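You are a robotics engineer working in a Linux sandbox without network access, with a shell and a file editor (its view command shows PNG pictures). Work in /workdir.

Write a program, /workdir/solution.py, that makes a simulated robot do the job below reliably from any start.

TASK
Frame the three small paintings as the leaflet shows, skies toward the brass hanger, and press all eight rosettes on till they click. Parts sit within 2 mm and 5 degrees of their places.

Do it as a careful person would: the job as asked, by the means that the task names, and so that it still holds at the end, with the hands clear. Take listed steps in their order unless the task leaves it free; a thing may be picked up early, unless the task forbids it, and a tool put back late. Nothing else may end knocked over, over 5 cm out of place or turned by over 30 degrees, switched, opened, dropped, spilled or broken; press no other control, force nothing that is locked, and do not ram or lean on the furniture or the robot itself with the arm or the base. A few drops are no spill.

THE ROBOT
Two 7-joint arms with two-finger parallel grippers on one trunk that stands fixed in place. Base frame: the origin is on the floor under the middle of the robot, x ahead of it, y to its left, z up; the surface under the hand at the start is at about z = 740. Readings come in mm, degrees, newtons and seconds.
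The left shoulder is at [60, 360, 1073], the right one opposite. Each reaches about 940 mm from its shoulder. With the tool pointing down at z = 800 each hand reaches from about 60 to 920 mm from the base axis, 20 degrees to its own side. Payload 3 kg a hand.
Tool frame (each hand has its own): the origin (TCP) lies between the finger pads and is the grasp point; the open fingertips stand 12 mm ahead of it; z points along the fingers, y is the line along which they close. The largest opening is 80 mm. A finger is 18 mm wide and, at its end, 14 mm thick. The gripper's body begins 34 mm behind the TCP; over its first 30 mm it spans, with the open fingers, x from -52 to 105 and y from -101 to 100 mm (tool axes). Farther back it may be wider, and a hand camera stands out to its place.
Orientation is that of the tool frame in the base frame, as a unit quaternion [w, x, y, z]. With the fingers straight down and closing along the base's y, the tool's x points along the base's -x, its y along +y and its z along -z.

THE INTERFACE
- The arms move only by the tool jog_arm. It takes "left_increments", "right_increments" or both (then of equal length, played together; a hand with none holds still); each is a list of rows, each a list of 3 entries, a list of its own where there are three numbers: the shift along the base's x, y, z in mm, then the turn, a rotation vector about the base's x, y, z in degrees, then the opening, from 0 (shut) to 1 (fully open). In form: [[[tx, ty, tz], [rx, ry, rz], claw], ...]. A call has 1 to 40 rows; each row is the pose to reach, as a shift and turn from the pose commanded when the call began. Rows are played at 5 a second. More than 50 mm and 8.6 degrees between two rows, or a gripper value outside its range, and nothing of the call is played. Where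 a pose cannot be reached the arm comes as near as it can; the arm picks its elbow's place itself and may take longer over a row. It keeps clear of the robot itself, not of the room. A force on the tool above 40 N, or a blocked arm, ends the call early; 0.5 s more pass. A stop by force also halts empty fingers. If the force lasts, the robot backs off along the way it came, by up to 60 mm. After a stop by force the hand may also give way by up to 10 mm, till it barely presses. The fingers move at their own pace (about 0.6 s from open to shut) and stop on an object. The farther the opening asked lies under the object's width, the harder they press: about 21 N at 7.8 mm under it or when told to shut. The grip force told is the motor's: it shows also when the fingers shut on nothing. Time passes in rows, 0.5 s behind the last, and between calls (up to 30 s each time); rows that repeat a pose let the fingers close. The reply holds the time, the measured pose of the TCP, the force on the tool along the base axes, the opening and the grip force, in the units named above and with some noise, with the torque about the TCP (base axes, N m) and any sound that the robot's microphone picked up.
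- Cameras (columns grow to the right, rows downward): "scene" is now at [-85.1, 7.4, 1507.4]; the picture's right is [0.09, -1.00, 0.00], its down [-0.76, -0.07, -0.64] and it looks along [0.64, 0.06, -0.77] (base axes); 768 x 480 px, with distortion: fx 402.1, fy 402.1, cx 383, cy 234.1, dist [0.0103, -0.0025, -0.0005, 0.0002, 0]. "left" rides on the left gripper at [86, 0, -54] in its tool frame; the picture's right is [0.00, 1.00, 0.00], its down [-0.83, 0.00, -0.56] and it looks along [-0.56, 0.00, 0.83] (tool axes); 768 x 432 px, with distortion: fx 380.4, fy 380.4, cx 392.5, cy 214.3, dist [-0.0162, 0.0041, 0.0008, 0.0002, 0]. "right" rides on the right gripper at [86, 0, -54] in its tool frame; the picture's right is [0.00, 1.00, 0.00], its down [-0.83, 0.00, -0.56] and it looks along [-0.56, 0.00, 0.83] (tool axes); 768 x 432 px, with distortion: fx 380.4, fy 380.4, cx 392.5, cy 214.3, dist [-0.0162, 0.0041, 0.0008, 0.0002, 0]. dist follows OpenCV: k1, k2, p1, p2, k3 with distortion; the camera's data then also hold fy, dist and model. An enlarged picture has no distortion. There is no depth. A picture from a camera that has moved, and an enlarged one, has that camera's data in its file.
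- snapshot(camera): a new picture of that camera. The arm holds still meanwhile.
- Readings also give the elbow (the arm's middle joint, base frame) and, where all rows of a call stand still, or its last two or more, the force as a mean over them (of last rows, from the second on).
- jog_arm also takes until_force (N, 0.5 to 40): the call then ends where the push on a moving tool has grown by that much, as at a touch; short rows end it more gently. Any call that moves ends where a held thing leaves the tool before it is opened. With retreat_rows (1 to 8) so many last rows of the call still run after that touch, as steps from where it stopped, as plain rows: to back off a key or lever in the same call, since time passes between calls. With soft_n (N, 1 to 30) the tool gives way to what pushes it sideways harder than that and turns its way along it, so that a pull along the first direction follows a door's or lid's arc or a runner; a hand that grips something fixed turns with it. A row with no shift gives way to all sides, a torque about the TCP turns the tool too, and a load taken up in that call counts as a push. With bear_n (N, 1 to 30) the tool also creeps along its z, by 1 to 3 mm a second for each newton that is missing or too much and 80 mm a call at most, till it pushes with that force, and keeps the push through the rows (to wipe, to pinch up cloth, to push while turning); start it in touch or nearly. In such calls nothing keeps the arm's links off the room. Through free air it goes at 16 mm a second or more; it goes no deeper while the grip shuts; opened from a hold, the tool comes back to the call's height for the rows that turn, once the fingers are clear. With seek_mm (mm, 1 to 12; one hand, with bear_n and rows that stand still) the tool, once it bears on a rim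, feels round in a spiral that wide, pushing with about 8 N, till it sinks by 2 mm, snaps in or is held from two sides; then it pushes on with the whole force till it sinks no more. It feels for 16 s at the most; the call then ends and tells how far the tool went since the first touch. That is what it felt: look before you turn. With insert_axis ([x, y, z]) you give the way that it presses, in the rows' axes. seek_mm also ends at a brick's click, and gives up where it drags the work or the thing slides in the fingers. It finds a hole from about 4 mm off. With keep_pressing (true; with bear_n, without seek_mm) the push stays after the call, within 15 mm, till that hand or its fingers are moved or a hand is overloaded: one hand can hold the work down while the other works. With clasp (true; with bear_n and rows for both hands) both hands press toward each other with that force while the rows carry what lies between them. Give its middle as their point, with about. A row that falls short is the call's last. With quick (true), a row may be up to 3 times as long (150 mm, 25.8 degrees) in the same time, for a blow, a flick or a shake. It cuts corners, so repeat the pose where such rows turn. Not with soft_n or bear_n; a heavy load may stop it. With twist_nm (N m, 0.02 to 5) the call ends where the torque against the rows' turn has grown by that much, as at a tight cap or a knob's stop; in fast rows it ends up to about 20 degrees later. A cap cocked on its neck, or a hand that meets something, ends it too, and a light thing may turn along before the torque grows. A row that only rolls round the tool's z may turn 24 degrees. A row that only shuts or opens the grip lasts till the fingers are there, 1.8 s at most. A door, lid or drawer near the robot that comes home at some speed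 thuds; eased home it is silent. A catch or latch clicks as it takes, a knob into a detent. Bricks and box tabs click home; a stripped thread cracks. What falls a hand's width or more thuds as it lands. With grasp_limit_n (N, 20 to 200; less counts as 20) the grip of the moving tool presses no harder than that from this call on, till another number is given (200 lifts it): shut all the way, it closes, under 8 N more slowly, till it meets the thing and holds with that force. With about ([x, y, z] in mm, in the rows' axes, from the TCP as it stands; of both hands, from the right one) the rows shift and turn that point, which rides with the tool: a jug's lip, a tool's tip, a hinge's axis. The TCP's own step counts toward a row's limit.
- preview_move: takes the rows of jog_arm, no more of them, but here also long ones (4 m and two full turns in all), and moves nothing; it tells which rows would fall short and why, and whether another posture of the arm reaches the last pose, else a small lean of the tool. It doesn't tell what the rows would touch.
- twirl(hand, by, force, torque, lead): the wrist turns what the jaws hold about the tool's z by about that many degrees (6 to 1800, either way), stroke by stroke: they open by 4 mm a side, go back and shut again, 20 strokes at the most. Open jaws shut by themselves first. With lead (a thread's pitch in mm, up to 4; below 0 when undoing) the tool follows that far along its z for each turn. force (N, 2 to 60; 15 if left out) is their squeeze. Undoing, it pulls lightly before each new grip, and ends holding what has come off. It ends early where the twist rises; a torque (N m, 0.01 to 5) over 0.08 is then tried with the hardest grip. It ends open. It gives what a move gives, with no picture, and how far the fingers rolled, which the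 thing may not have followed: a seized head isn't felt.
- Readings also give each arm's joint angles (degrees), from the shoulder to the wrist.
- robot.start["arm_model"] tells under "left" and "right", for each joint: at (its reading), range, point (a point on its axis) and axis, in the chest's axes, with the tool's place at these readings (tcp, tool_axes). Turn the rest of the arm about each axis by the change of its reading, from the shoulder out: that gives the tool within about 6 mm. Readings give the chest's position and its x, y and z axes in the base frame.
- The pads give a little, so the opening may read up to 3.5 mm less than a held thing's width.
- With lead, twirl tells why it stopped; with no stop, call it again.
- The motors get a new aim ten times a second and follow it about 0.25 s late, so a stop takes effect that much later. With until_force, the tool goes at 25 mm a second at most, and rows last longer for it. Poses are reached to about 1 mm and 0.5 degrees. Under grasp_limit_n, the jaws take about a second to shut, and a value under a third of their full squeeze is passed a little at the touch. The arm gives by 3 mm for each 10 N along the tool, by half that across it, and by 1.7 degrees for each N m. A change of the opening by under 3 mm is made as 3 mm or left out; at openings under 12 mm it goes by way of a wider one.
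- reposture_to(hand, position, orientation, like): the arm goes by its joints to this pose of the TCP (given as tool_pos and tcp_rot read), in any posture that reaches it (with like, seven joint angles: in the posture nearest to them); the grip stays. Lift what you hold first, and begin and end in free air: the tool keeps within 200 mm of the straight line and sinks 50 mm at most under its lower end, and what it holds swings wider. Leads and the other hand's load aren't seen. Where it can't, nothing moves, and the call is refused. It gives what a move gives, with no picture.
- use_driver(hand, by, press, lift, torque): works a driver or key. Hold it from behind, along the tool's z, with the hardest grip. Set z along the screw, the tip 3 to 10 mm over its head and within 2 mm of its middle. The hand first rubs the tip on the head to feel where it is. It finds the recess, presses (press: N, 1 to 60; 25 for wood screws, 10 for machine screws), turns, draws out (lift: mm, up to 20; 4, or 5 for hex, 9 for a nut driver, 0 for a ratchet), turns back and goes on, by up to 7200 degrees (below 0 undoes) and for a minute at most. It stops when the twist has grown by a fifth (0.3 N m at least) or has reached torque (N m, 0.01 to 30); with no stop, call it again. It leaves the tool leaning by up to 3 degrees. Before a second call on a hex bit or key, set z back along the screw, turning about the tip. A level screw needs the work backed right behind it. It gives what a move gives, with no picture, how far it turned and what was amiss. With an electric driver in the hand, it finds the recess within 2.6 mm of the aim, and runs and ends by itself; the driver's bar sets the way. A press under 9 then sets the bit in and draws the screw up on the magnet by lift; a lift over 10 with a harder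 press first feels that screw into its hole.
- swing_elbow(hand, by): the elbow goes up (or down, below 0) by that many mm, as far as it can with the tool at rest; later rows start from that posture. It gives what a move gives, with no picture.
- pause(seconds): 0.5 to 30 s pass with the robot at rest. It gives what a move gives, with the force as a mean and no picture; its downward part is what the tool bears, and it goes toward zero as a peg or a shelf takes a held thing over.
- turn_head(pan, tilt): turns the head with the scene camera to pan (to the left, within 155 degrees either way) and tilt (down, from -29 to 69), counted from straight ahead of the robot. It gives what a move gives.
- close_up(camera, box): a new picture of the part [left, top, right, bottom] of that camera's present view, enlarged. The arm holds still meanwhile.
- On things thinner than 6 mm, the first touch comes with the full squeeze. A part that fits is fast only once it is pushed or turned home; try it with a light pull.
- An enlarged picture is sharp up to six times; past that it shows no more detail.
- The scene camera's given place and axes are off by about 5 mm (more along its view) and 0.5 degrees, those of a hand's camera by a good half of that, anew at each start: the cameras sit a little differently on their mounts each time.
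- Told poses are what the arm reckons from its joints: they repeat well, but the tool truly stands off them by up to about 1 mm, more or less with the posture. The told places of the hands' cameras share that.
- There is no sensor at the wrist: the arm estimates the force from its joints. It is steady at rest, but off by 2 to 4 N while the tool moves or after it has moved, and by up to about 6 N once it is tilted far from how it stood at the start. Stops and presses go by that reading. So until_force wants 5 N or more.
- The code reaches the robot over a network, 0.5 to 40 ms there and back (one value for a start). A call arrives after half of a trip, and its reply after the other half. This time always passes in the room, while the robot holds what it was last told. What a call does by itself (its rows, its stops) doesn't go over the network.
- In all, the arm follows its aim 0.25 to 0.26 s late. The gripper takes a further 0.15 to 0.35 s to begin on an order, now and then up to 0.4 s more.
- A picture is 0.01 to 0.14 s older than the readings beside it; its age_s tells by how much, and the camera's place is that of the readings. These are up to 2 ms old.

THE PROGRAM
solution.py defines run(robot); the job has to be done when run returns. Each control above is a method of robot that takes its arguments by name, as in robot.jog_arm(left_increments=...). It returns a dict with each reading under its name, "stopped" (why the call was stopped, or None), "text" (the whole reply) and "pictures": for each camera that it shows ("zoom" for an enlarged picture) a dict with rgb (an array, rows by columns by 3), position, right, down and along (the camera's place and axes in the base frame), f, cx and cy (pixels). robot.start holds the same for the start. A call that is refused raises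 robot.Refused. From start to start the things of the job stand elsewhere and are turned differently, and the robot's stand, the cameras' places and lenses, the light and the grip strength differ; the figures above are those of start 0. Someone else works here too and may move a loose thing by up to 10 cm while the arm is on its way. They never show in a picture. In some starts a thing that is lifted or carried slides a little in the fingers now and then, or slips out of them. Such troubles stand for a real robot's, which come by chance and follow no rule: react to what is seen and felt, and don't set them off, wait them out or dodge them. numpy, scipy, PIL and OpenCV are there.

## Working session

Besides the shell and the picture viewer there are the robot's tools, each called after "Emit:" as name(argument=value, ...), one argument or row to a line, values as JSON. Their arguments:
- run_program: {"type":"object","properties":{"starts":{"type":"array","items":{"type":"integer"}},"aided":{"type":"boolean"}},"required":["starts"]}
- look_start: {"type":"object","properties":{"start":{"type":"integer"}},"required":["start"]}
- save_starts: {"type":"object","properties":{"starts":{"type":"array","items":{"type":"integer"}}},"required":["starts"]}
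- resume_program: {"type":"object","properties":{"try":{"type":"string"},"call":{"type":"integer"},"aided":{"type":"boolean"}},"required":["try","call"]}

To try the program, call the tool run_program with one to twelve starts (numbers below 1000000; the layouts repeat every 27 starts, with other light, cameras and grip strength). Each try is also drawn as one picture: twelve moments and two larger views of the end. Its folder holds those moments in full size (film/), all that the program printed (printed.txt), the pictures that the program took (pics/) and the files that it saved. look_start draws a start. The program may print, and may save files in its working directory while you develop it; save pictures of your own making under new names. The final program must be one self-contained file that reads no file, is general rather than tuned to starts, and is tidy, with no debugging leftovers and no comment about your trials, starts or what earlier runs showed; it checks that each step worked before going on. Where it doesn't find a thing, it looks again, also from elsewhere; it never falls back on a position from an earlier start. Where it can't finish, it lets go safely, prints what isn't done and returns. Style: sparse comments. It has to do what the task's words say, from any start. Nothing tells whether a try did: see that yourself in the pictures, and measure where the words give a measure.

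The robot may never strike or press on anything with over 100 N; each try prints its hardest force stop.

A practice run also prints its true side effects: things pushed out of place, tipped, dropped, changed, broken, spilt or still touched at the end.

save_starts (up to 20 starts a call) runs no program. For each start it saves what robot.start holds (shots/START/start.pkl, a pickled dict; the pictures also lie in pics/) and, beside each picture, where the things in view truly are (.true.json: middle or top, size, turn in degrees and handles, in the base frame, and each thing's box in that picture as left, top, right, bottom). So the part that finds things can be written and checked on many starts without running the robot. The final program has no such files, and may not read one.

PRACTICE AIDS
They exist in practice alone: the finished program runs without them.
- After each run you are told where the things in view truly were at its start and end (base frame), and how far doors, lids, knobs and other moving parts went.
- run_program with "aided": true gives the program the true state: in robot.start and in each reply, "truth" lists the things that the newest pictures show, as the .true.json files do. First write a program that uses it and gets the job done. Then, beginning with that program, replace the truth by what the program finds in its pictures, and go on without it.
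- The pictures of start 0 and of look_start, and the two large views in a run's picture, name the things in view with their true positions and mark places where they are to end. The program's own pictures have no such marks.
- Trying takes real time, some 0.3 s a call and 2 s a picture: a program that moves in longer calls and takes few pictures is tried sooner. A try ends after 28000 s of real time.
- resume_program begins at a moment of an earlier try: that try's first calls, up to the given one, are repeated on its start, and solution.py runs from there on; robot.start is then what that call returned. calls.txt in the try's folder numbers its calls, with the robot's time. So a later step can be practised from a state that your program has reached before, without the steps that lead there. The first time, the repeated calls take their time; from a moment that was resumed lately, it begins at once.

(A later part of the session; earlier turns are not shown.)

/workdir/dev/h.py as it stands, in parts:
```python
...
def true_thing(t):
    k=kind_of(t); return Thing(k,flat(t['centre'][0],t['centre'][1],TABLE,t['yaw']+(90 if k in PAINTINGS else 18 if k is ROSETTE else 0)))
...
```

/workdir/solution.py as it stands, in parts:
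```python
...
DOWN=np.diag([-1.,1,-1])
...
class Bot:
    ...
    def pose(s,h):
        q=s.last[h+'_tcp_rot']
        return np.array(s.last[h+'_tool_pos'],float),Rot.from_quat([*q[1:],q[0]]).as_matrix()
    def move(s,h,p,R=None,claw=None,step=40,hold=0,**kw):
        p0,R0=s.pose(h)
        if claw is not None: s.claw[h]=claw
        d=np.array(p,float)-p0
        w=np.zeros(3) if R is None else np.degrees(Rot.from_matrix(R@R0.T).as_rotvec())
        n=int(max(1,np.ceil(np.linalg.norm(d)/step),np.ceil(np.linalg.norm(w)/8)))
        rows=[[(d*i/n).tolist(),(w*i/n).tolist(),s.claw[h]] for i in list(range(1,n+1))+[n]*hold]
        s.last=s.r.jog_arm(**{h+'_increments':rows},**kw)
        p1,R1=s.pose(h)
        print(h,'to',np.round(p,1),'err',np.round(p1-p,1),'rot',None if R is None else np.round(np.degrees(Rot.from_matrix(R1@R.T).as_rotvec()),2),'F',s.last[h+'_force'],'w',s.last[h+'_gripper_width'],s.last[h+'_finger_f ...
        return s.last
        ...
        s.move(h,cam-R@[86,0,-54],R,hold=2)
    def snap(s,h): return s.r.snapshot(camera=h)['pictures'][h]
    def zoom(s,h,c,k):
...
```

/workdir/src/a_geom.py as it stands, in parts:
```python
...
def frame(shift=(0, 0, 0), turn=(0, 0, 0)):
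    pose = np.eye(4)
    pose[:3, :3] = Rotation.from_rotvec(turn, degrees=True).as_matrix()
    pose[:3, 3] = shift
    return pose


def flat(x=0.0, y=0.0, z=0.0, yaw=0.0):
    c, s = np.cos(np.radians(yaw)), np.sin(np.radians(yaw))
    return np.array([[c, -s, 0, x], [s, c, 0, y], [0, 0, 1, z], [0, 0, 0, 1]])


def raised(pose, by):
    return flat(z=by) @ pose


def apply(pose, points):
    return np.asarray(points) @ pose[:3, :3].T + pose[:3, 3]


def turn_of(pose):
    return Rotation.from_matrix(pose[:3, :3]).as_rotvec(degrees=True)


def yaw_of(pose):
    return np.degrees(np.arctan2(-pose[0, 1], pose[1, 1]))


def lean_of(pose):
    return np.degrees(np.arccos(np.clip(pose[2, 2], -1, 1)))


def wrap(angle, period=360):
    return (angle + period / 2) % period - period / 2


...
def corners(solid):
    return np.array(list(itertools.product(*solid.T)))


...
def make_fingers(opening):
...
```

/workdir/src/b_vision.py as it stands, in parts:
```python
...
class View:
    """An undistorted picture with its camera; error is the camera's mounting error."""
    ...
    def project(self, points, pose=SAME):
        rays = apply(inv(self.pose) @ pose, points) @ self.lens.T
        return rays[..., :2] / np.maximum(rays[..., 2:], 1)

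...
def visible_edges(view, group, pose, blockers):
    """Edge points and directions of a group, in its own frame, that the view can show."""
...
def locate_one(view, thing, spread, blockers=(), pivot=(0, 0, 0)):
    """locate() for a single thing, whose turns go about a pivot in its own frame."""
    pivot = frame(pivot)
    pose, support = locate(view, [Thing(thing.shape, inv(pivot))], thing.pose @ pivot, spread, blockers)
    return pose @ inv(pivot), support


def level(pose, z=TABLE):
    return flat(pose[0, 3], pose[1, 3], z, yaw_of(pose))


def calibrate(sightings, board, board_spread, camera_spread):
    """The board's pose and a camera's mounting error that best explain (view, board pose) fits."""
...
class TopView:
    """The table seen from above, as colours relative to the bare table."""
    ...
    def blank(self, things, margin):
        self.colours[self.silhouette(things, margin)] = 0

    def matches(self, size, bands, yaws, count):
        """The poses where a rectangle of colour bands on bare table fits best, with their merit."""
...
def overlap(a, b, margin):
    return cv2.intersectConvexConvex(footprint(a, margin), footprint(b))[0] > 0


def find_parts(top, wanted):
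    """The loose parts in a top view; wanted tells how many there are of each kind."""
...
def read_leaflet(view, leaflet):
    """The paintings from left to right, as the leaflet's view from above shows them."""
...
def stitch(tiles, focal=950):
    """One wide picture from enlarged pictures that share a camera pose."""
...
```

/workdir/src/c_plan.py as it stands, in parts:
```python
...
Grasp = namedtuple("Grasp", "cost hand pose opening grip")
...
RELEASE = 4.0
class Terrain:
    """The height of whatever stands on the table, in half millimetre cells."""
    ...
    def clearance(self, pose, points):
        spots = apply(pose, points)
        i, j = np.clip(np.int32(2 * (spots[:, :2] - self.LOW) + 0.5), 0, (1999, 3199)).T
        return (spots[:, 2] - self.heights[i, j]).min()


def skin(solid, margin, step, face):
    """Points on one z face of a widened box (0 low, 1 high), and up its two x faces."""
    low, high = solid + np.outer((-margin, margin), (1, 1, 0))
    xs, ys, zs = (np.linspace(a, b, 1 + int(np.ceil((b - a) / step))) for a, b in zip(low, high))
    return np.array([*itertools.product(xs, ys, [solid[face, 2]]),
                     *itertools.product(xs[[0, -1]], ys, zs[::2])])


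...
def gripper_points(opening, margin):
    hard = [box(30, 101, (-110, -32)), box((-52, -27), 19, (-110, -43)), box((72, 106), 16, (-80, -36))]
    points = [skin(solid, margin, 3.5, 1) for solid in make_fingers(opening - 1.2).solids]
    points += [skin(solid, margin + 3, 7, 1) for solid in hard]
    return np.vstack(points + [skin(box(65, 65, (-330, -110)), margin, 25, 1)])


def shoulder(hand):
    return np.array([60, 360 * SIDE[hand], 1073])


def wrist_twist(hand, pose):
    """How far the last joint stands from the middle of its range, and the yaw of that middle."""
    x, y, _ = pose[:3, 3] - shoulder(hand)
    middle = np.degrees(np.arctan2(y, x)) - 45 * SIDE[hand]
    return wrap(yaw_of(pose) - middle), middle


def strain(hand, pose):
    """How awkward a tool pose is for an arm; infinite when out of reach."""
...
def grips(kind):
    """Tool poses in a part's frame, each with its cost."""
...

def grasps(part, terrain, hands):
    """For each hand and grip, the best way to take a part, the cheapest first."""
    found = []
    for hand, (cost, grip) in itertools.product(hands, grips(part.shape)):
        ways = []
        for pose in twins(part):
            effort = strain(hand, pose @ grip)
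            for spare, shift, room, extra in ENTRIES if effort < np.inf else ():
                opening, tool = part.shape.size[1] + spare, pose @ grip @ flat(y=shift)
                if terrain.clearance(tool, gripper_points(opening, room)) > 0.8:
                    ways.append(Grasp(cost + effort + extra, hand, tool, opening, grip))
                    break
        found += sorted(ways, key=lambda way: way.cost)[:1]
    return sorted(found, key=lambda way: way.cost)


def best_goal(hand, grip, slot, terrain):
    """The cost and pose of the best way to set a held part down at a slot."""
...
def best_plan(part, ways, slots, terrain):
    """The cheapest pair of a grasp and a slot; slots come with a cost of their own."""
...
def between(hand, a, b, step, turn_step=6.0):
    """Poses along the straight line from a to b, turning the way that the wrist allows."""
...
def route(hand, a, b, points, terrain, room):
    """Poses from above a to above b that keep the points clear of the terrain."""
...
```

```bash
cd /workdir; python3 - <<'E'
s=open('src/c_plan.py').read()
s=s.replace('''def grasps(part, terrain, hands):
    """For each hand and grip, the best way to take a part, the cheapest first."""''','''def grasps(part, terrain, hands, dislike):
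    """For each hand and grip, the best way to take a part, the cheapest first."""''')
s=s.replace("ways.append(Grasp(cost + effort + extra, hand, tool, opening, grip))","ways.append(Grasp(cost + effort + extra + dislike(hand, tool), hand, tool, opening, grip))")
open('src/c_plan.py','w').write(s)
E
cat > src/d_job.py <<'E'
# ---------------------------------------------------------------- the robot

class Setback(Exception):
    """A step did not work."""


class Arm:
    def __init__(self, robot, hand):
        self.robot, self.hand = robot, hand
        self.error = SAME
        self.held = None
        self.rest_joints = None
        self.read(robot.start)
        self.opening = min(80, self.width)

    def read(self, reply):
        w, x, y, z = reply[self.hand + "_tcp_rot"]
        self.pose = frame(reply[self.hand + "_tool_pos"], Rotation.from_quat([x, y, z, w]).as_rotvec(degrees=True))
        self.width = reply[self.hand + "_gripper_width"]
        self.joints = np.array(reply[self.hand + "_joint angles"])
        self.clicked = "click" in reply["text"].lower()

    def play(self, poses, **options):
        """Go through the poses, one a row; tells whether a touch ended the move."""
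        for first in range(0, len(poses), 26):
            batch = poses[first:first + 26]
            rows = [[(pose - self.pose)[:3, 3].tolist(), turn_of(pose @ inv(self.pose)).tolist(), self.opening / 80]
                    for pose in batch]
            reply = self.robot.jog_arm(**{self.hand + "_increments": rows}, **options)
            self.read(reply)
            if self.held and self.width < self.held.shape.size[1] - 5:
                raise Setback(f"the {self.held.shape.name} slipped out of the fingers")
            if reply["stopped"] and options:
                return True
            distance, angle = gap(self.pose, batch[-1])
            if reply["stopped"] or distance > 10 or angle > 2.5:
                raise Setback(f"the {self.hand} arm did not get there: {reply['stopped']}")
        return False

    def move(self, *goals, step=30, **options):
        poses = [self.pose]
        for goal in goals:
            poses += between(self.hand, poses[-1], goal, step)
        return self.play(poses[1:] + poses[-1:], **options)

    def lift(self, by, **options):
        return self.move(raised(self.pose, by), **options)

    def set_jaws(self, opening):
        self.opening = min(80, opening)
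        self.play([self.pose] * 3)

    def let_go(self):
        self.held = None
        self.set_jaws(self.width + RELEASE + 1)

    def travel(self, goal, terrain):
        """Go to a pose over the terrain; the way down is the caller's."""
        points = gripper_points(round(max(self.width, 0 if self.held else self.opening)), 10)
        if self.held:
            points = np.vstack([points, apply(self.held.pose, skin(self.held.shape.bulk, 10, 4, 0))])
        self.move(*route(self.hand, self.pose, goal, points, terrain, 9))

    def park(self, terrain):
        goal = flat(350, 650 * SIDE[self.hand], 1000) @ DOWN
        if gap(self.pose, goal)[0] > 20:
            self.lift(max(0, 860 - self.pose[2, 3]))
            self.opening = 80
            self.travel(goal, terrain)
        if self.rest_joints is None:
            self.rest_joints = self.joints
        elif np.abs(self.joints - self.rest_joints).max() > 12:
            self.read(self.robot.reposture_to(hand=self.hand, position=goal[:3, 3].tolist(),
                                              orientation=[0, 0, 1, 0], like=self.rest_joints.tolist()))

    def look(self):
        self.view = View(self.robot.snapshot(camera=self.hand)["pictures"][self.hand], self.error)
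        return self.view

    def look_closely(self, point, zoom):
        """An enlarged picture about a point, after look() at the same pose."""
        half = np.divide(self.view.size, 2 * zoom)
        middle = np.clip(self.view.project(point), half, self.view.size - half)
        reply = self.robot.close_up(camera=self.hand, box=[*(middle - half).tolist(), *(middle + half).tolist()])
        return View(reply["pictures"]["zoom"], self.error)

    def fingers(self):
        return [Thing(make_fingers(self.width), self.pose)]

    def load(self):
        return Thing(self.held.shape, self.pose @ self.held.pose)

    def measure_load(self, view):
        """Find how the held part sits in the fingers."""
        kind, load = self.held.shape, self.load()
        if kind is ROSETTE:
            view = self.look_closely(apply(load.pose, (0, 0, 6)), 3)
        pivot = (apply(inv(load.pose), self.pose[:3, 3])[0], 0, kind.size[2] - 4)
        best = None, 0.0
        for spread in ((5, 2.5, 2, 1.5, 3, 2), (14, 3, 5, 3, 10, 4), (30, 3, 8, 3, 20, 4)):
            spread = (*spread[:5], 19) if kind is ROSETTE else spread
            fit = locate_one(view, load, spread, self.fingers(), pivot)
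            best = max(best, fit, key=lambda fit: fit[1])
            if best[1] > 0.6:
                break
        if best[1] < 0.35:
            raise Setback(f"the {kind.name} cannot be made out in the fingers")
        self.held = Thing(kind, inv(self.pose) @ best[0])


# ---------------------------------------------------------------- the job

# Per kind: the height over its seat where it first meets the frame, and the push to seat it.
FITS = {LONG_RAIL: (25.5, 12), SHORT_RAIL: (18, 12), ROSETTE: (7.5, 28), **dict.fromkeys(PAINTINGS, (3, 7))}


class Job:
    def __init__(self, robot):
        self.robot = robot
        self.arms = {hand: Arm(robot, hand) for hand in SIDE}
        self.scene_error = SAME
        self.board = self.leaflet = self.top = None
        self.slots, self.placed, self.loose, self.refined, self.failures = [], [], [], [], []

    # -- what stands where

    def on_board(self, things):
        return [Thing(shape, self.board @ pose) for shape, pose in things]

    def fixtures(self):
        things = [Thing(LEAFLET_BULK, self.leaflet)] if self.leaflet is not None else []
        if self.board is not None:
            things += self.on_board([Thing(BOARD, SAME), Thing(CLEATS, SAME), *self.placed])
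        return things

    def terrain(self, without=None):
        return Terrain(self.fixtures() + [part for part in self.loose if part is not without])

    def open_slots(self):
        return [slot for slot in self.slots if not any(slot is done for done in self.placed)]

    def scene_picture(self, points):
        wide = View(self.robot.start["pictures"]["scene"], self.scene_error)
        pixels = np.clip(wide.project(points), 0, np.subtract(wide.size, 1))
        reply = self.robot.close_up(camera="scene", box=[*pixels.min(0).tolist(), *pixels.max(0).tolist()])
        return reply["pictures"]["zoom"]

    def table_picture(self):
        return stitch([self.scene_picture(corners(box((255, 1035), span, (TABLE, TABLE + 18))))
                       for span in ((70, 770), (-640, 110))])

    def park(self):
        for arm in self.arms.values():
            arm.park(self.terrain())

    def survey(self):
        """Find the loose parts; those that a hand's camera measured keep their finer poses."""
        self.park()
        self.top = TopView(View(self.table_picture(), self.scene_error))
        self.top.blank(self.fixtures(), 2)
        kinds = [slot.shape for slot in self.open_slots()]
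        self.loose = [next((known for known in self.refined if same_place(known, part)), part)
                      for part in find_parts(self.top, {kind: kinds.count(kind) for kind in FITS})]

    # -- getting ready

    def find_board(self):
        view = View(self.table_picture())
        fits = [locate_one(view, Thing(BOARD, pose), (14, 14, 15, 0.5, 0.5, 6))
                for pose, _ in TopView(view).matches((130, 255), [PINE], range(-42, 43, 6), 4)]
        pose, support = max(fits, key=lambda fit: fit[1], default=(None, 0))
        if support < 0.5:
            raise Setback("the backing board was not found")
        self.board = level(pose)
        return view, pose

    def find_leaflet(self):
        reach = apply(self.board, corners(box((120, 420), 310, (0, 270))))
        view = View(self.scene_picture(reach), self.scene_error)
        fits = [locate_one(view, Thing(LEAFLET, self.board @ flat(x, y)), (35, 45, 3, 0.5, 1, 9))
                for x in (160, 215) for y in (-70, 0, 70)]
        pose, support = max(fits, key=lambda fit: fit[1])
        if support < 0.45:
            raise Setback("the leaflet was not found")
        self.leaflet = level(pose)
        return read_leaflet(view, pose)

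    def calibrate_hand(self, arm):
        """Look at the board from three sides to learn how the hand's camera is mounted."""
        sightings, terrain = [], self.terrain()
        above = flat(*self.board[:2, 3], TABLE + 160) @ DOWN
        toward = 15 * (shoulder(arm.hand) - above[:3, 3]) / norm(shoulder(arm.hand) - above[:3, 3])
        for turn in (75, 0, -75):
            pose = above @ flat(yaw=-wrist_twist(arm.hand, above)[1] - turn * SIDE[arm.hand]) @ flat(50)
            while strain(arm.hand, pose) > 2.5:
                pose = frame(toward) @ pose
            arm.opening = 80
            arm.travel(pose, terrain)
            view = arm.look()
            seen, support = locate_one(view, Thing(BOARD, self.board), (25, 25, 14, 0.6, 0.6, 2), arm.fingers())
            if support > 0.6:
                sightings.append((view, seen))
        arm.park(terrain)
        if len(sightings) < 2:
            raise Setback(f"the {arm.hand} camera did not find the board")
        board, arm.error, _ = calibrate(sightings, self.board, (30, 30, 3), (2.5, 2.5, 5, 0.3, 0.3, 0.3))
        return board

    def prepare(self):
        self.park()
        sighting = self.find_board()
        self.find_leaflet()
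        self.board = level(np.mean([self.calibrate_hand(arm) for arm in self.arms.values()], axis=0))
        _, self.scene_error, _ = calibrate([sighting], self.board, (0.01,) * 3, (4, 4, 9, 0.5, 0.5, 0.5))
        self.slots = [Thing(kind, flat(0, y, 6)) for kind, y in zip(self.find_leaflet(), (75, 0, -75))]
        self.slots += [Thing(LONG_RAIL, flat(x, 0, 9, 90)) for x in (50, -50)]
        self.slots += [Thing(SHORT_RAIL, flat(0, y, 9)) for _, y in PINS[::2]]
        self.slots += [Thing(ROSETTE, flat(x, y, 27)) for x, y in PINS]

    # -- choosing the next move

    def in_the_way(self, slot, part):
        return slot.shape in (LONG_RAIL, SHORT_RAIL) and overlap(slot, part, 16 if part.shape is ROSETTE else 6)

    def dislike(self, hand, pose):
        """Extra cost of a grasp that failed before or that needs a long turn of the wrist."""
        turn = abs(sum(wrist_twist(hand, pose)) - sum(wrist_twist(hand, self.arms[hand].pose)))
        return turn / 400 + 1.5 * sum(np.all(np.less(gap(pose, other), 9)) for other in self.failures)

    def free_spots(self, kind, terrain):
        """Clear places on the table, with costs that are low where both hands reach well."""
        frame_parts = self.on_board(slot for slot in self.slots if slot.shape in (LONG_RAIL, SHORT_RAIL))
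        rings = [(cost, skin(kind.bulk, room, 6, 0)) for cost, room in ((0, 32), (2, 21))]
        spots = []
        for x, y, yaw in itertools.product(range(330, 790, 25), range(-450, 560, 25), range(0, kind.period, 45)):
            pose = flat(x, y, TABLE, yaw)
            far = sum(max(0, norm((x, y) - shoulder(hand)[:2]) - 720) for hand in SIDE)
            spots.append((far / 25 + norm((x, y) - self.board[:2, 3]) / 300, Thing(kind, pose)))
        clear = []
        for cost, spot in sorted(spots, key=lambda entry: entry[0]):
            extra = next((extra for extra, ring in rings if terrain.clearance(spot.pose, ring) > -1), None)
            if extra is not None and not any(overlap(spot, other, 30) for other in frame_parts):
                clear.append((cost + extra, spot))
                if len(clear) == 60:
                    break
        return clear

    def plan_aside(self, part, hands=SIDE):
        terrain = self.terrain(part)
        ways = grasps(part, terrain, hands, self.dislike)
        return best_plan(part, ways, self.free_spots(part.shape, terrain), terrain)._replace(slot=None)

    def plan_fit(self, part, slots, hands=SIDE):
        terrain = self.terrain(part)
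        options = [(cost, slot, seat) for cost, slot in slots for seat in self.on_board([slot])
                   if slot.shape is part.shape
                   and not any(self.in_the_way(seat, other) for other in self.loose if other is not part)]
        plan = best_plan(part, grasps(part, terrain, hands, self.dislike),
                         [(cost, seat) for cost, _, seat in options], terrain)
        return plan._replace(slot=next((slot for _, slot, seat in options if seat is plan.slot), None))

    def choose(self):
        """The next part to move: out of the frame's way, into its slot, or to where it is easier to take."""
        kind = self.open_slots()[0].shape
        kinds = PAINTINGS if kind in PAINTINGS else (kind,)
        slots = [slot for slot in self.open_slots() if slot.shape in kinds]
        seats = self.on_board(slots)
        parts = [part for part in self.loose if part.shape in kinds]
        if not parts:
            raise Setback(f"no {kind.name} was found")
        obstacles = [part for part in self.loose
                     if part.shape not in kinds and any(self.in_the_way(seat, part) for seat in seats)]
        if not obstacles:
            bare = Terrain(self.fixtures())
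            least = [min(cost + best_goal(hand, grip, seat, bare)[0] for hand in SIDE for cost, grip in grips(kind))
                     for seat in seats]
            middle = np.mean([part.pose[1, 3] for part in parts])
            costs = [-abs(seat.pose[1, 3] - middle) / 400 - easiest for seat, easiest in zip(seats, least)]
            plan = min((self.plan_fit(part, list(zip(costs, slots))) for part in parts), key=lambda p: p.cost)
            if plan.cost < 5:
                return plan
        plan = min(map(self.plan_aside, obstacles or parts), key=lambda p: p.cost)
        if plan.cost == np.inf:
            raise Setback(f"the {plan.part.shape.name} cannot be gripped")
        return plan

    # -- handling

    def inspect(self, arm, part):
        """Measure a part and its neighbours with the hand's camera."""
        view, found = arm.look(), None
        for other in [other for other in self.loose if overlap(part, other, 45)]:
            blockers = arm.fingers() + [thing for thing in self.loose if thing is not other]
            spread = (13, 13, 1, 0.3, 0.3, 19 if other.shape is ROSETTE else 5)
            pose, support = locate_one(view, other, spread, blockers)
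            if support > 0.5:
                measured = Thing(other.shape, level(pose))
                self.loose = [measured if thing is other else thing for thing in self.loose]
                self.refined.insert(0, measured)
                found = measured if other is part else found
        if found is None:
            raise Setback(f"the {part.shape.name} is not where it was")
        return found

    def pick(self, arm, plan):
        arm.opening = 80
        arm.travel(plan.grasp.pose @ flat(z=-70), self.terrain())
        self.failures.append(plan.grasp.pose)
        part = self.inspect(arm, plan.part)
        self.failures.pop()
        hands = [arm.hand]
        plan = self.plan_fit(part, [(0, plan.slot)], hands) if plan.slot else self.plan_aside(part, hands)
        if plan.cost == np.inf:
            raise Setback(f"the {part.shape.name} needs another grip")
        self.failures.append(plan.grasp.pose)
        arm.opening = min(80, plan.grasp.opening)
        arm.travel(raised(plan.grasp.pose, 25), self.terrain())
        arm.move(raised(plan.grasp.pose, 18), step=15)
        if arm.move(plan.grasp.pose, until_force=7):
            raise Setback(f"the fingers met something beside the {part.shape.name}")
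        arm.set_jaws(0)
        if not -3.5 < arm.width - part.shape.size[1] < 1.5:
            arm.set_jaws(plan.grasp.opening)
            raise Setback(f"the fingers missed the {part.shape.name}")
        self.loose = [other for other in self.loose if other is not part]
        self.refined = [other for other in self.refined if not same_place(other, part)]
        arm.held = Thing(part.shape, inv(plan.grasp.grip))
        arm.lift(12, step=6)
        arm.measure_load(arm.look())
        self.failures.pop()
        return plan

    def set_aside(self, arm, goal):
        terrain = self.terrain()
        tool = goal @ inv(arm.held.pose)
        arm.travel(raised(tool, 12), terrain)
        arm.move(raised(tool, -1), until_force=6)
        self.loose.append(Thing(arm.held.shape, goal))
        arm.let_go()

    def measure_board(self, arm, view):
        blockers = arm.fingers() + ([arm.load()] if arm.held else [])
        pose, support = locate(view, [Thing(BOARD, SAME), *self.placed], self.board, (4, 4, 1.2, 0.3, 0.3, 1), blockers)
        if support < 0.35:
            raise Setback("the frame cannot be made out")
        self.board = level(pose)
        return pose

    def line_up(self, arm, slot, goal, height):
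        """Bring the held part to a height right over its slot, by sight."""
        kind = slot.shape
        ends = corners(box(0.38 * kind.size[0], 0, 0))
        for _ in range(5):
            view = arm.look()
            arm.measure_load(view)
            load = arm.load().pose
            seat = self.measure_board(arm, view) @ inv(self.board) @ goal()
            if kind is ROSETTE:
                seat = seat @ flat(yaw=yaw_of(inv(seat) @ load))
            miss = apply(inv(seat) @ load, ends) - ends
            if norm(miss[:, :2], axis=1).max() < 0.4 and np.ptp(miss[:, 2]) < 1.2:
                break
            tool = raised(seat, height) @ inv(arm.held.pose)
            if arm.move(raised(tool, 6) @ flat(yaw=1.5), raised(tool, 3), tool, until_force=8):
                arm.lift(10)
        return seat

    def fit(self, arm, slot, goal):
        kind = slot.shape
        entry, push = FITS[kind]
        twin = inv(self.board) @ goal
        for _ in range(3):
            arm.travel(raised(self.board @ twin, entry + 6) @ inv(arm.held.pose), self.terrain())
            arm.move(raised(self.board @ twin, entry + 6) @ inv(arm.held.pose), until_force=8)
            seat = self.line_up(arm, slot, lambda: self.board @ twin, entry + 6)
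            arm.lift(seat[2, 3] - arm.load().pose[2, 3] - (5 if kind is ROSETTE else 1), until_force=push)
            if arm.load().pose[2, 3] - seat[2, 3] < 2:
                arm.let_go()
                arm.lift(60)
                self.placed.append(slot)
                self.check(arm, slot, twin)
                return
            arm.lift(entry + 6)
        raise Setback(f"the {kind.name} does not go in")

    def check(self, arm, slot, twin):
        arm.set_jaws(80)
        view = arm.look()
        board = self.measure_board(arm, view)
        others = self.on_board(done for done in self.placed if done is not slot)
        spread = (3, 3, 4, 2, 2, 19 if slot.shape is ROSETTE else 2)
        return locate_one(view, Thing(slot.shape, board @ twin), spread, arm.fingers() + others)

    def step(self):
        self.survey()
        plan = self.choose()
        arm = self.arms[plan.grasp.hand]
        plan = self.pick(arm, plan)
        if plan.slot:
            self.fit(arm, plan.slot, plan.goal)
        else:
            self.set_aside(arm, plan.goal)

    def recover(self):
        for arm in self.arms.values():
            if arm.held and arm.width > arm.held.shape.size[1] - 5:
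                terrain = self.terrain()
                spots = self.free_spots(arm.held.shape, terrain)
                grasp = Grasp(0, arm.hand, None, None, inv(arm.held.pose))
                self.set_aside(arm, best_plan(None, [grasp], spots, terrain).goal)
            arm.held = None

    def work(self):
        self.prepare()
        setbacks = 0
        for _ in range(70):
            if not self.open_slots() or setbacks > 8:
                break
            try:
                self.step()
            except Setback as trouble:
                self.note(trouble)
                setbacks += 1
                self.recover()
        self.park()

    def note(self, trouble):
        print("Trying again:", trouble)


def same_place(a, b):
    turn = 0 if a.shape is ROSETTE else wrap(yaw_of(a.pose) - yaw_of(b.pose), a.shape.period)
    return a.shape is b.shape and norm((a.pose - b.pose)[:2, 3]) < 12 and abs(turn) < 4


def run(robot):
    Job(robot).work()
E
cat > src/z_debug.py <<'E'


# ======== debug ========
import time, traceback, sys, os, pickle
np.set_printoptions(precision=2, suppress=True, linewidth=220)
LOG = open('log.txt', 'w')
DBG = dict(truth=[], n=0, pic=0, img=0)
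def log(*a):
    print(*a, file=LOG, flush=True)
def p6(T): return np.r_[T[:3, 3], turn_of(T)]
def true_near(name, pos):
    c = [t for t in DBG['truth'] if name.split()[0] in t['name']]
    if not c: return ''
    t = min(c, key=lambda t: norm(np.array(t['centre'][:2]) - pos[:2]))
    return 'truth %s yaw %s tilt %s z %s' % (t['centre'], t['yaw'], t['tilt'], t['foot_top_z'])
class Spy:
    def __init__(s, robot): s.r = robot; s.start = robot.start; s.Refused = robot.Refused
    def __getattr__(s, name):
        def call(**kw):
            DBG['n'] += 1
            r = getattr(s.r, name)(**kw)
            if r.get('truth'): DBG['truth'] = r['truth']
            extra = [l[:230] for l in r['text'].split('\n') if not l.startswith(('left', 'right', 'chest', 'head', 'time'))]
            if name in ('snapshot', 'close_up'):
                DBG['last_pic'] = DBG['n']
                return r
            h = kw.get('hand') or ('left' if 'left_increments' in kw else 'right')
            opts = {k: v for k, v in kw.items() if not k.endswith('increments') and name == 'jog_arm'}
            rows = kw.get(h + '_increments', [[0, 0, 0]])
            log('  #%d %s %s n%d' % (DBG['n'], name[:4], h[0], len(rows)), np.array(rows[-1][0]), opts or '', '->', r[h + '_tool_pos'], 'w', r[h + '_gripper_width'], 'F', r[h + '_force'], 't', r['time'], r['stopped'] or '', *extra)
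            return r
        return call
_locate = locate
def locate(view, group, pose, spread, blockers=()):
    out, q = _locate(view, group, pose, spread, blockers)
    caller = [f.name for f in traceback.extract_stack()[-4:-1] if f.name not in ('locate_one', '<listcomp>')][-1]
    if caller not in ('find_parts',):
        name = getattr(group[0].shape, 'name', 'board' if group[0].shape is BOARD else 'leaflet')
        at = out @ group[0].pose
        DBG['img'] += 1
        log('    fit%d %s %s q %.2f d' % (DBG['img'], caller, name, q), p6(inv(pose) @ out), 'at', np.r_[at[:3, 3], yaw_of(at)], true_near(name, at[:3, 3]) if caller in ('inspect', 'check') else '')
        if name != 'leaflet':
            im = np.ascontiguousarray((np.clip(view.rgb / 255, 0, 1) ** .75 * 255).astype('u1')[:, :, ::-1])
            P, D = visible_edges(view, group, out, blockers)
            for u, v in view.project(P, out): im[int(round(v)), int(round(u))] = (0, 255, 0)
            cv2.imwrite('fit%03d.jpg' % DBG['img'], im, [1, 88])
            pickle.dump(dict(call=DBG['last_pic'], told=view.told, cam=view.pose, lens=view.lens, name=name, pose=pose, spread=spread, out=out), FITLOG); FITLOG.flush()
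    return out, q
FITLOG = open('fits.pkl', 'wb')
def spy(cls, name, show=None):
    f = getattr(cls, name)
    def g(s, *a, **k):
        t0 = time.time(); r = f(s, *a, **k)
        if show: log(name, show(s, r, *a), '(%.1fs)' % (time.time() - t0))
        return r
    setattr(cls, name, g)
def show_plan(s, p, *a):
    return '%s at %s -> %s cost %.1f %s tool %s open %.0f grip %s' % (p.part.shape.name, np.r_[p.part.pose[:2, 3], yaw_of(p.part.pose)], 'slot %s' % p.slot.pose[:2, 3] if p.slot else 'ASIDE %s' % p.goal[:2, 3], p.cost, p.grasp.hand, np.r_[p.grasp.pose[:3, 3], yaw_of(p.grasp.pose)], p.grasp.opening, np.r_[p.grasp.grip[0, 3], p.grasp.grip[2, 3], 180 - lean_of(p.grasp.grip)])
spy(Job, 'choose', show_plan); spy(Job, 'pick', show_plan)
spy(Job, 'survey', lambda s, r: '%d loose of %d' % (len(s.loose), len(s.open_slots())))
spy(Job, 'prepare', lambda s, r: (p6(s.board), p6(inv(s.board) @ s.leaflet), [k.shape.name for k in s.slots[:3]], [p6(a.error) for a in s.arms.values()]))
spy(Arm, 'measure_load', lambda s, r, v: 'tool in part %s cam in tool %s' % (p6(inv(s.held.pose) @ DOWN), (inv(s.pose) @ v.told)[:3, 3]))
spy(Job, 'line_up', lambda s, r, arm, *a: p6(inv(r) @ arm.load().pose))
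Job.note = lambda s, t: log('SETBACK', t)
_run = run
def run(robot):
    t0 = time.time()
    try: _run(Spy(robot))
    except Exception: log(traceback.format_exc()); print('EXC', traceback.format_exc()[-200:])
    log('END %.0fs calls %d' % (time.time() - t0, DBG['n']))
E
cat > build.sh <<'E'
#!/bin/sh
cd /workdir
if [ "$1" = final ]; then cat src/[a-y]_*.py > solution.py; else cat src/[a-z]_*.py > solution.py; fi
python3 -m py_compile solution.py && wc -l solution.py
E
chmod +x build.sh; ./build.sh
cat > dev/u7.py <<'E'
from h import *
import pickle
lay=pickle.load(open('/workdir/tmp/lay.pkl','rb'))
class Rb: pass
for s in map(int,sys.argv[1:]) if sys.argv[1:] else range(27):
    B,L,T=lay[s]; r=Rb(); r.start=pickle.load(open(f'/workdir/shots/{s}/start.pkl','rb')); j=Job(r)
    j.board,j.leaflet=B,L; j.loose=[true_thing(t) for t in T]
    j.slots=[Thing(kind, flat(0, y, 6)) for kind, y in zip(PAINTINGS, (75, 0, -75))]+[Thing(LONG_RAIL, flat(x, 0, 9, 90)) for x in (50, -50)]+[Thing(SHORT_RAIL, flat(0, y, 9)) for _, y in PINS[::2]]+[Thing(ROSETTE, flat(x, y, 27)) for x, y in PINS]
    o=[]; t0=time.time()
    for n in range(30):
        if not j.loose: break
        try: p=j.choose()
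        except Setback as e:
            o.append('FAIL '+str(e)+str([x.pose[:2,3] for x in j.loose if x.shape.name in str(e)]))
            k=[x for x in j.loose if x.shape.name in str(e)]
            if not k: j.placed.append(j.open_slots()[0]); continue
            j.loose=[x for x in j.loose if x is not k[0]]; j.placed.append([x for x in j.open_slots() if x.shape is k[0].shape][0]); continue
        j.loose=[x for x in j.loose if x is not p.part]
        if p.slot: j.placed.append(p.slot)
        else: j.loose.append(Thing(p.part.shape,p.goal))
        pitch=round(180-lean_of(p.grasp.grip)); spot=round(abs(p.grasp.grip[0,3])); sp=p.grasp.opening-p.part.shape.size[1]
        o.append(p.part.shape.name[0].upper()+('' if p.slot else '>')+p.grasp.hand[0]+(f'p{pitch}' if pitch else '')+(f'o{spot}' if spot else '')+(f't{sp:.0f}' if sp<10 else ''))
    print(s,' '.join(o),'%.0fs'%(time.time()-t0),flush=True)
E
cd dev; (timeout 550 python3 u7.py 0 2 4 6 8 10 12 14 16 18 20 22 24 26 > ../tmp/o1 2>&1 &  timeout 550 python3 u7.py 1 3 5 7 9 11 13 15 17 19 21 23 25 > ../tmp/o2 2>&1; wait); cat ../tmp/o1 ../tmp/o2 | sort -n
```

```text
1190 solution.py
0 Hl Mr F>rp20o30 Fl Ll Ll Sl Sl Sl S>lp20o74 Sl Rr Rr Rr Rr Rr Rr Rl 7s
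1 Mr Fr Hro30 S>l Ll Ll R>r Sl Sr Sl Slo12 Rl Rr Rr Rr Rr Rr Rr 7s
2 Fr Mr Hrp10o30 R>r Ll Ll Sl Sl Sl Slp10o24 Rl Rr Rr Rr Rr Rr R>rp20 Rr 7s
3 Fr Mr Hl S>l Ll Ll Sl Sl Slt7 Sl Rl Rr Rr Rr Rl Rrp10 R>rp40t7 Rl 7s
4 Mr Fr H>ro20 Hl Ll Ll Sl Sl Slp10o24 Slp10o24 Rr Rr Rr Rr Rl Rr Rlp10 7s
5 Ml Fl Hlo10 Ll Ll Sl Sl Slp10o24 Slo74 Rl Rr Rr Rrp10 Rlp10 Rrp10 R>rp30t7 Rl 6s
6 Hr Ml F>rp20o30 Fl Llt7 Ll Sl Sl Sl S>lp30o74t7 Sr Rr Rr Rr Rr Rr Rr Rr 7s
7 Hl Ml Fl R>l Ll Ll R>l Sl Sl Sl Slp10 Rl Rl Rl Rl Rr Rrp10 R>lp20 Rl 7s
8 Hro10 Fr Mr S>l R>rp20t8 Ll Ll Sl Sl Sl Sl Rl Rr Rr Rr Rr Rrp10 FAIL the rosette cannot be gripped[array([ 904., -229.])] 8s
9 Hr Mr Fr Ll Ll Sl Sl Sl S>lo55 Sr Rr Rr Rr Rr Rr Rr Rlp10 6s
10 Mr Fro10 Hrp10o20 Llo15 Ll Sl Sl Sl Slp10o24 Rr Rr Rrp10 Rr Rr Rrp10 R>rp20 Rl 6s
11 Fr Mr Hro10 Ll Ll Sl Sl Sl Sl Rl Rr Rr Rr Rrp10 Rrt9 Rrp10 7s
12 Mr Hro10 Fl R>r Ll Ll Sl Sl Sl Slp20o24 Rl Rr Rr Rr Rr Rrp10 R>rp20 Rr 6s
13 Fr Mr Hro10 Ll Ll Sl Sl Sl Slp20o24 Rl Rr Rr Rr Rr Rrp10 FAIL the rosette cannot be gripped[array([ 908., -212.])] 7s
14 Hl Ml Fl Ll Ll Sl Sl Sl Slp10o24 Rl Rr Rr Rr Rr Rrp10 Rrp10 6s
15 Fr Hl M>rp20o10t8 Ml Ll Ll Sl Slo12 Slp10o24 S>lp10o74t8 Sl Rl Rr Rr Rr Rr Rr R>lp30t7 Rl 7s
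16 Mr Fr Hl Ll Ll Sl Sl Sl Slo12 Rl Rr Rl Rr Rrp10 Rrp10 Rrp20 6s
17 Mr Hro10 Fr R>r Ll Ll R>r Sl Sl Sl Sl Rl Rl Rr Rr Rr Rr Rrp20 6s
18 Mr Fr Hrp10o20 S>l Ll Ll Sl Sl Sl Sl Rl Rr Rr Rr Rr Rr Rrp10 6s
19 Fr Mr Hro10 S>l Ll Ll R>r Sl Sr Slp10o12 Slp10o24 Rl Rr Rr Rr Rr Rrp10 Rlp10 6s
20 Ml Hlo20 Frp10o30 Ll Ll R>l Sl Sl Slp10o12 Slo74 Rl Rl Rl Rr Rr Rrp10 Rrp10 6s
21 Mr Hl Fro30 Ll Llp10o15 R>l Sl Slo12 Slo24 Slp10o74 Rl Rl Rr Rrp10 Rr Rrp10 R>rp20 Rl 6s
22 Fro10 Hrp10o20 FAIL the moor painting cannot be gripped[array([ 906., -322.])] Ll Llo15 R>lp30t9 Sl Sl Slo24 FAIL the short rail cannot be gripped[array([856., -31.])] Rl Rl Rr Rr Rrp10 Rr Rrp10 5s
23 Mr Frp10o10t7 Hrp10o30 R>l Ll Ll Sl Sl Slo24 Slo74 Rl Rl Rl Rr Rr Rr Rlp10 6s
24 Mr Fro20 Hlo10 Ll Ll R>l Sl Slp10t4 Sl Sl Rl Rl Rr Rr Rr Rr Rlp10 6s
25 Hr Fr Mr R>rp10t8 Ll Llp10o15 Sl Sl Slo12 Slp10o24 Rr Rr Rr Rr Rr Rr Rrp10 6s
26 Mr Fro30 Hrp10o30 Ll Ll R>r Sl Slo12 Sl Slp10 Rl Rl Rr Rl Rr Rrp10 Rrp20 5s
```

Emit:
run_program(
  starts=[0],
  aided=true,
)

```text
start 0: the program ran to its end; ended at 915 s after 613 calls; force stops 0; side effects: none; picture: runs/009_start0/film.png
truly, at the start (base frame, mm): small hill painting middle [400.0, -10.0, 744.0], turned 111.0 degrees; small field painting middle [898.0, -295.0, 744.0], turned 149.0 degrees; small moor painting middle [529.0, -134.0, 744.0], turned -52.0 degrees; long frame rail middle [434.0, 275.0, 749.0], turned 95.0 degrees; long frame rail middle [600.0, 318.0, 749.0], turned -86.0 degrees; short frame rail middle [741.0, 214.0, 749.0], turned -1.0 degrees; short frame rail middle [749.0, 274.0, 749.0], turned 10.0 degrees; short frame rail middle [941.0, 262.0, 749.0], turned -4.0 degrees; short frame rail middle [720.0,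 406.0, 749.0], turned 88.0 degrees; brass rosette middle [723.0, -267.0, 747.0], turned 98.0 degrees; brass rosette middle [414.0, -230.0, 747.0], turned -108.0 degrees; brass rosette middle [671.0, -331.0, 747.0], turned -93.0 degrees; brass rosette middle [558.0, -403.0, 747.0], turned -114.0 degrees; brass rosette middle [762.0, -197.0, 747.0], turned -132.0 degrees; brass rosette middle [669.0, -382.0, 747.0], turned -174.0 degrees; brass rosette middle [519.0, -287.0, 747.0], turned 67.0 degrees
truly, at the end (base frame, mm): small hill painting middle [659.0, 105.0, 750.0], turned -90.0 degrees; small field painting middle [660.0, 30.0, 750.0], turned -90.0 degrees; small moor painting middle [659.0, -45.0, 750.0], turned -90.0 degrees; long frame rail middle [710.0, 30.0, 758.0], turned 90.0 degrees; long frame rail middle [610.0, 105.0, 758.0], turned -90.0 degrees; short frame rail middle [660.0, -83.0, 758.0], turned 0.0 degrees; short frame rail middle [659.0, -7.0, 758.0], turned 0.0 degrees; short frame rail middle [660.0, 142.0, 758.0], turned 0.0 degrees; short frame rail middle [659.0, 67.0, 758.0], turned -180.0 degrees; brass rosette middle [609.0, -83.0, 775.0], turned 90.0 degrees; brass rosette middle [709.0, 142.0, 775.0], turned -55.0 degrees; brass rosette middle [710.0, 67.0, 775.0], turned -90.0 degrees; brass rosette middle [609.0, -7.0, 775.0], turned -125.0 degrees; brass rosette middle [609.0, 142.0, 775.0], turned -89.0 degrees; brass rosette middle [709.0, -8.0, 775.0], turned -159.0 degrees; brass rosette middle [709.0, -82.0, 775.0], turned 54.0 degrees
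```

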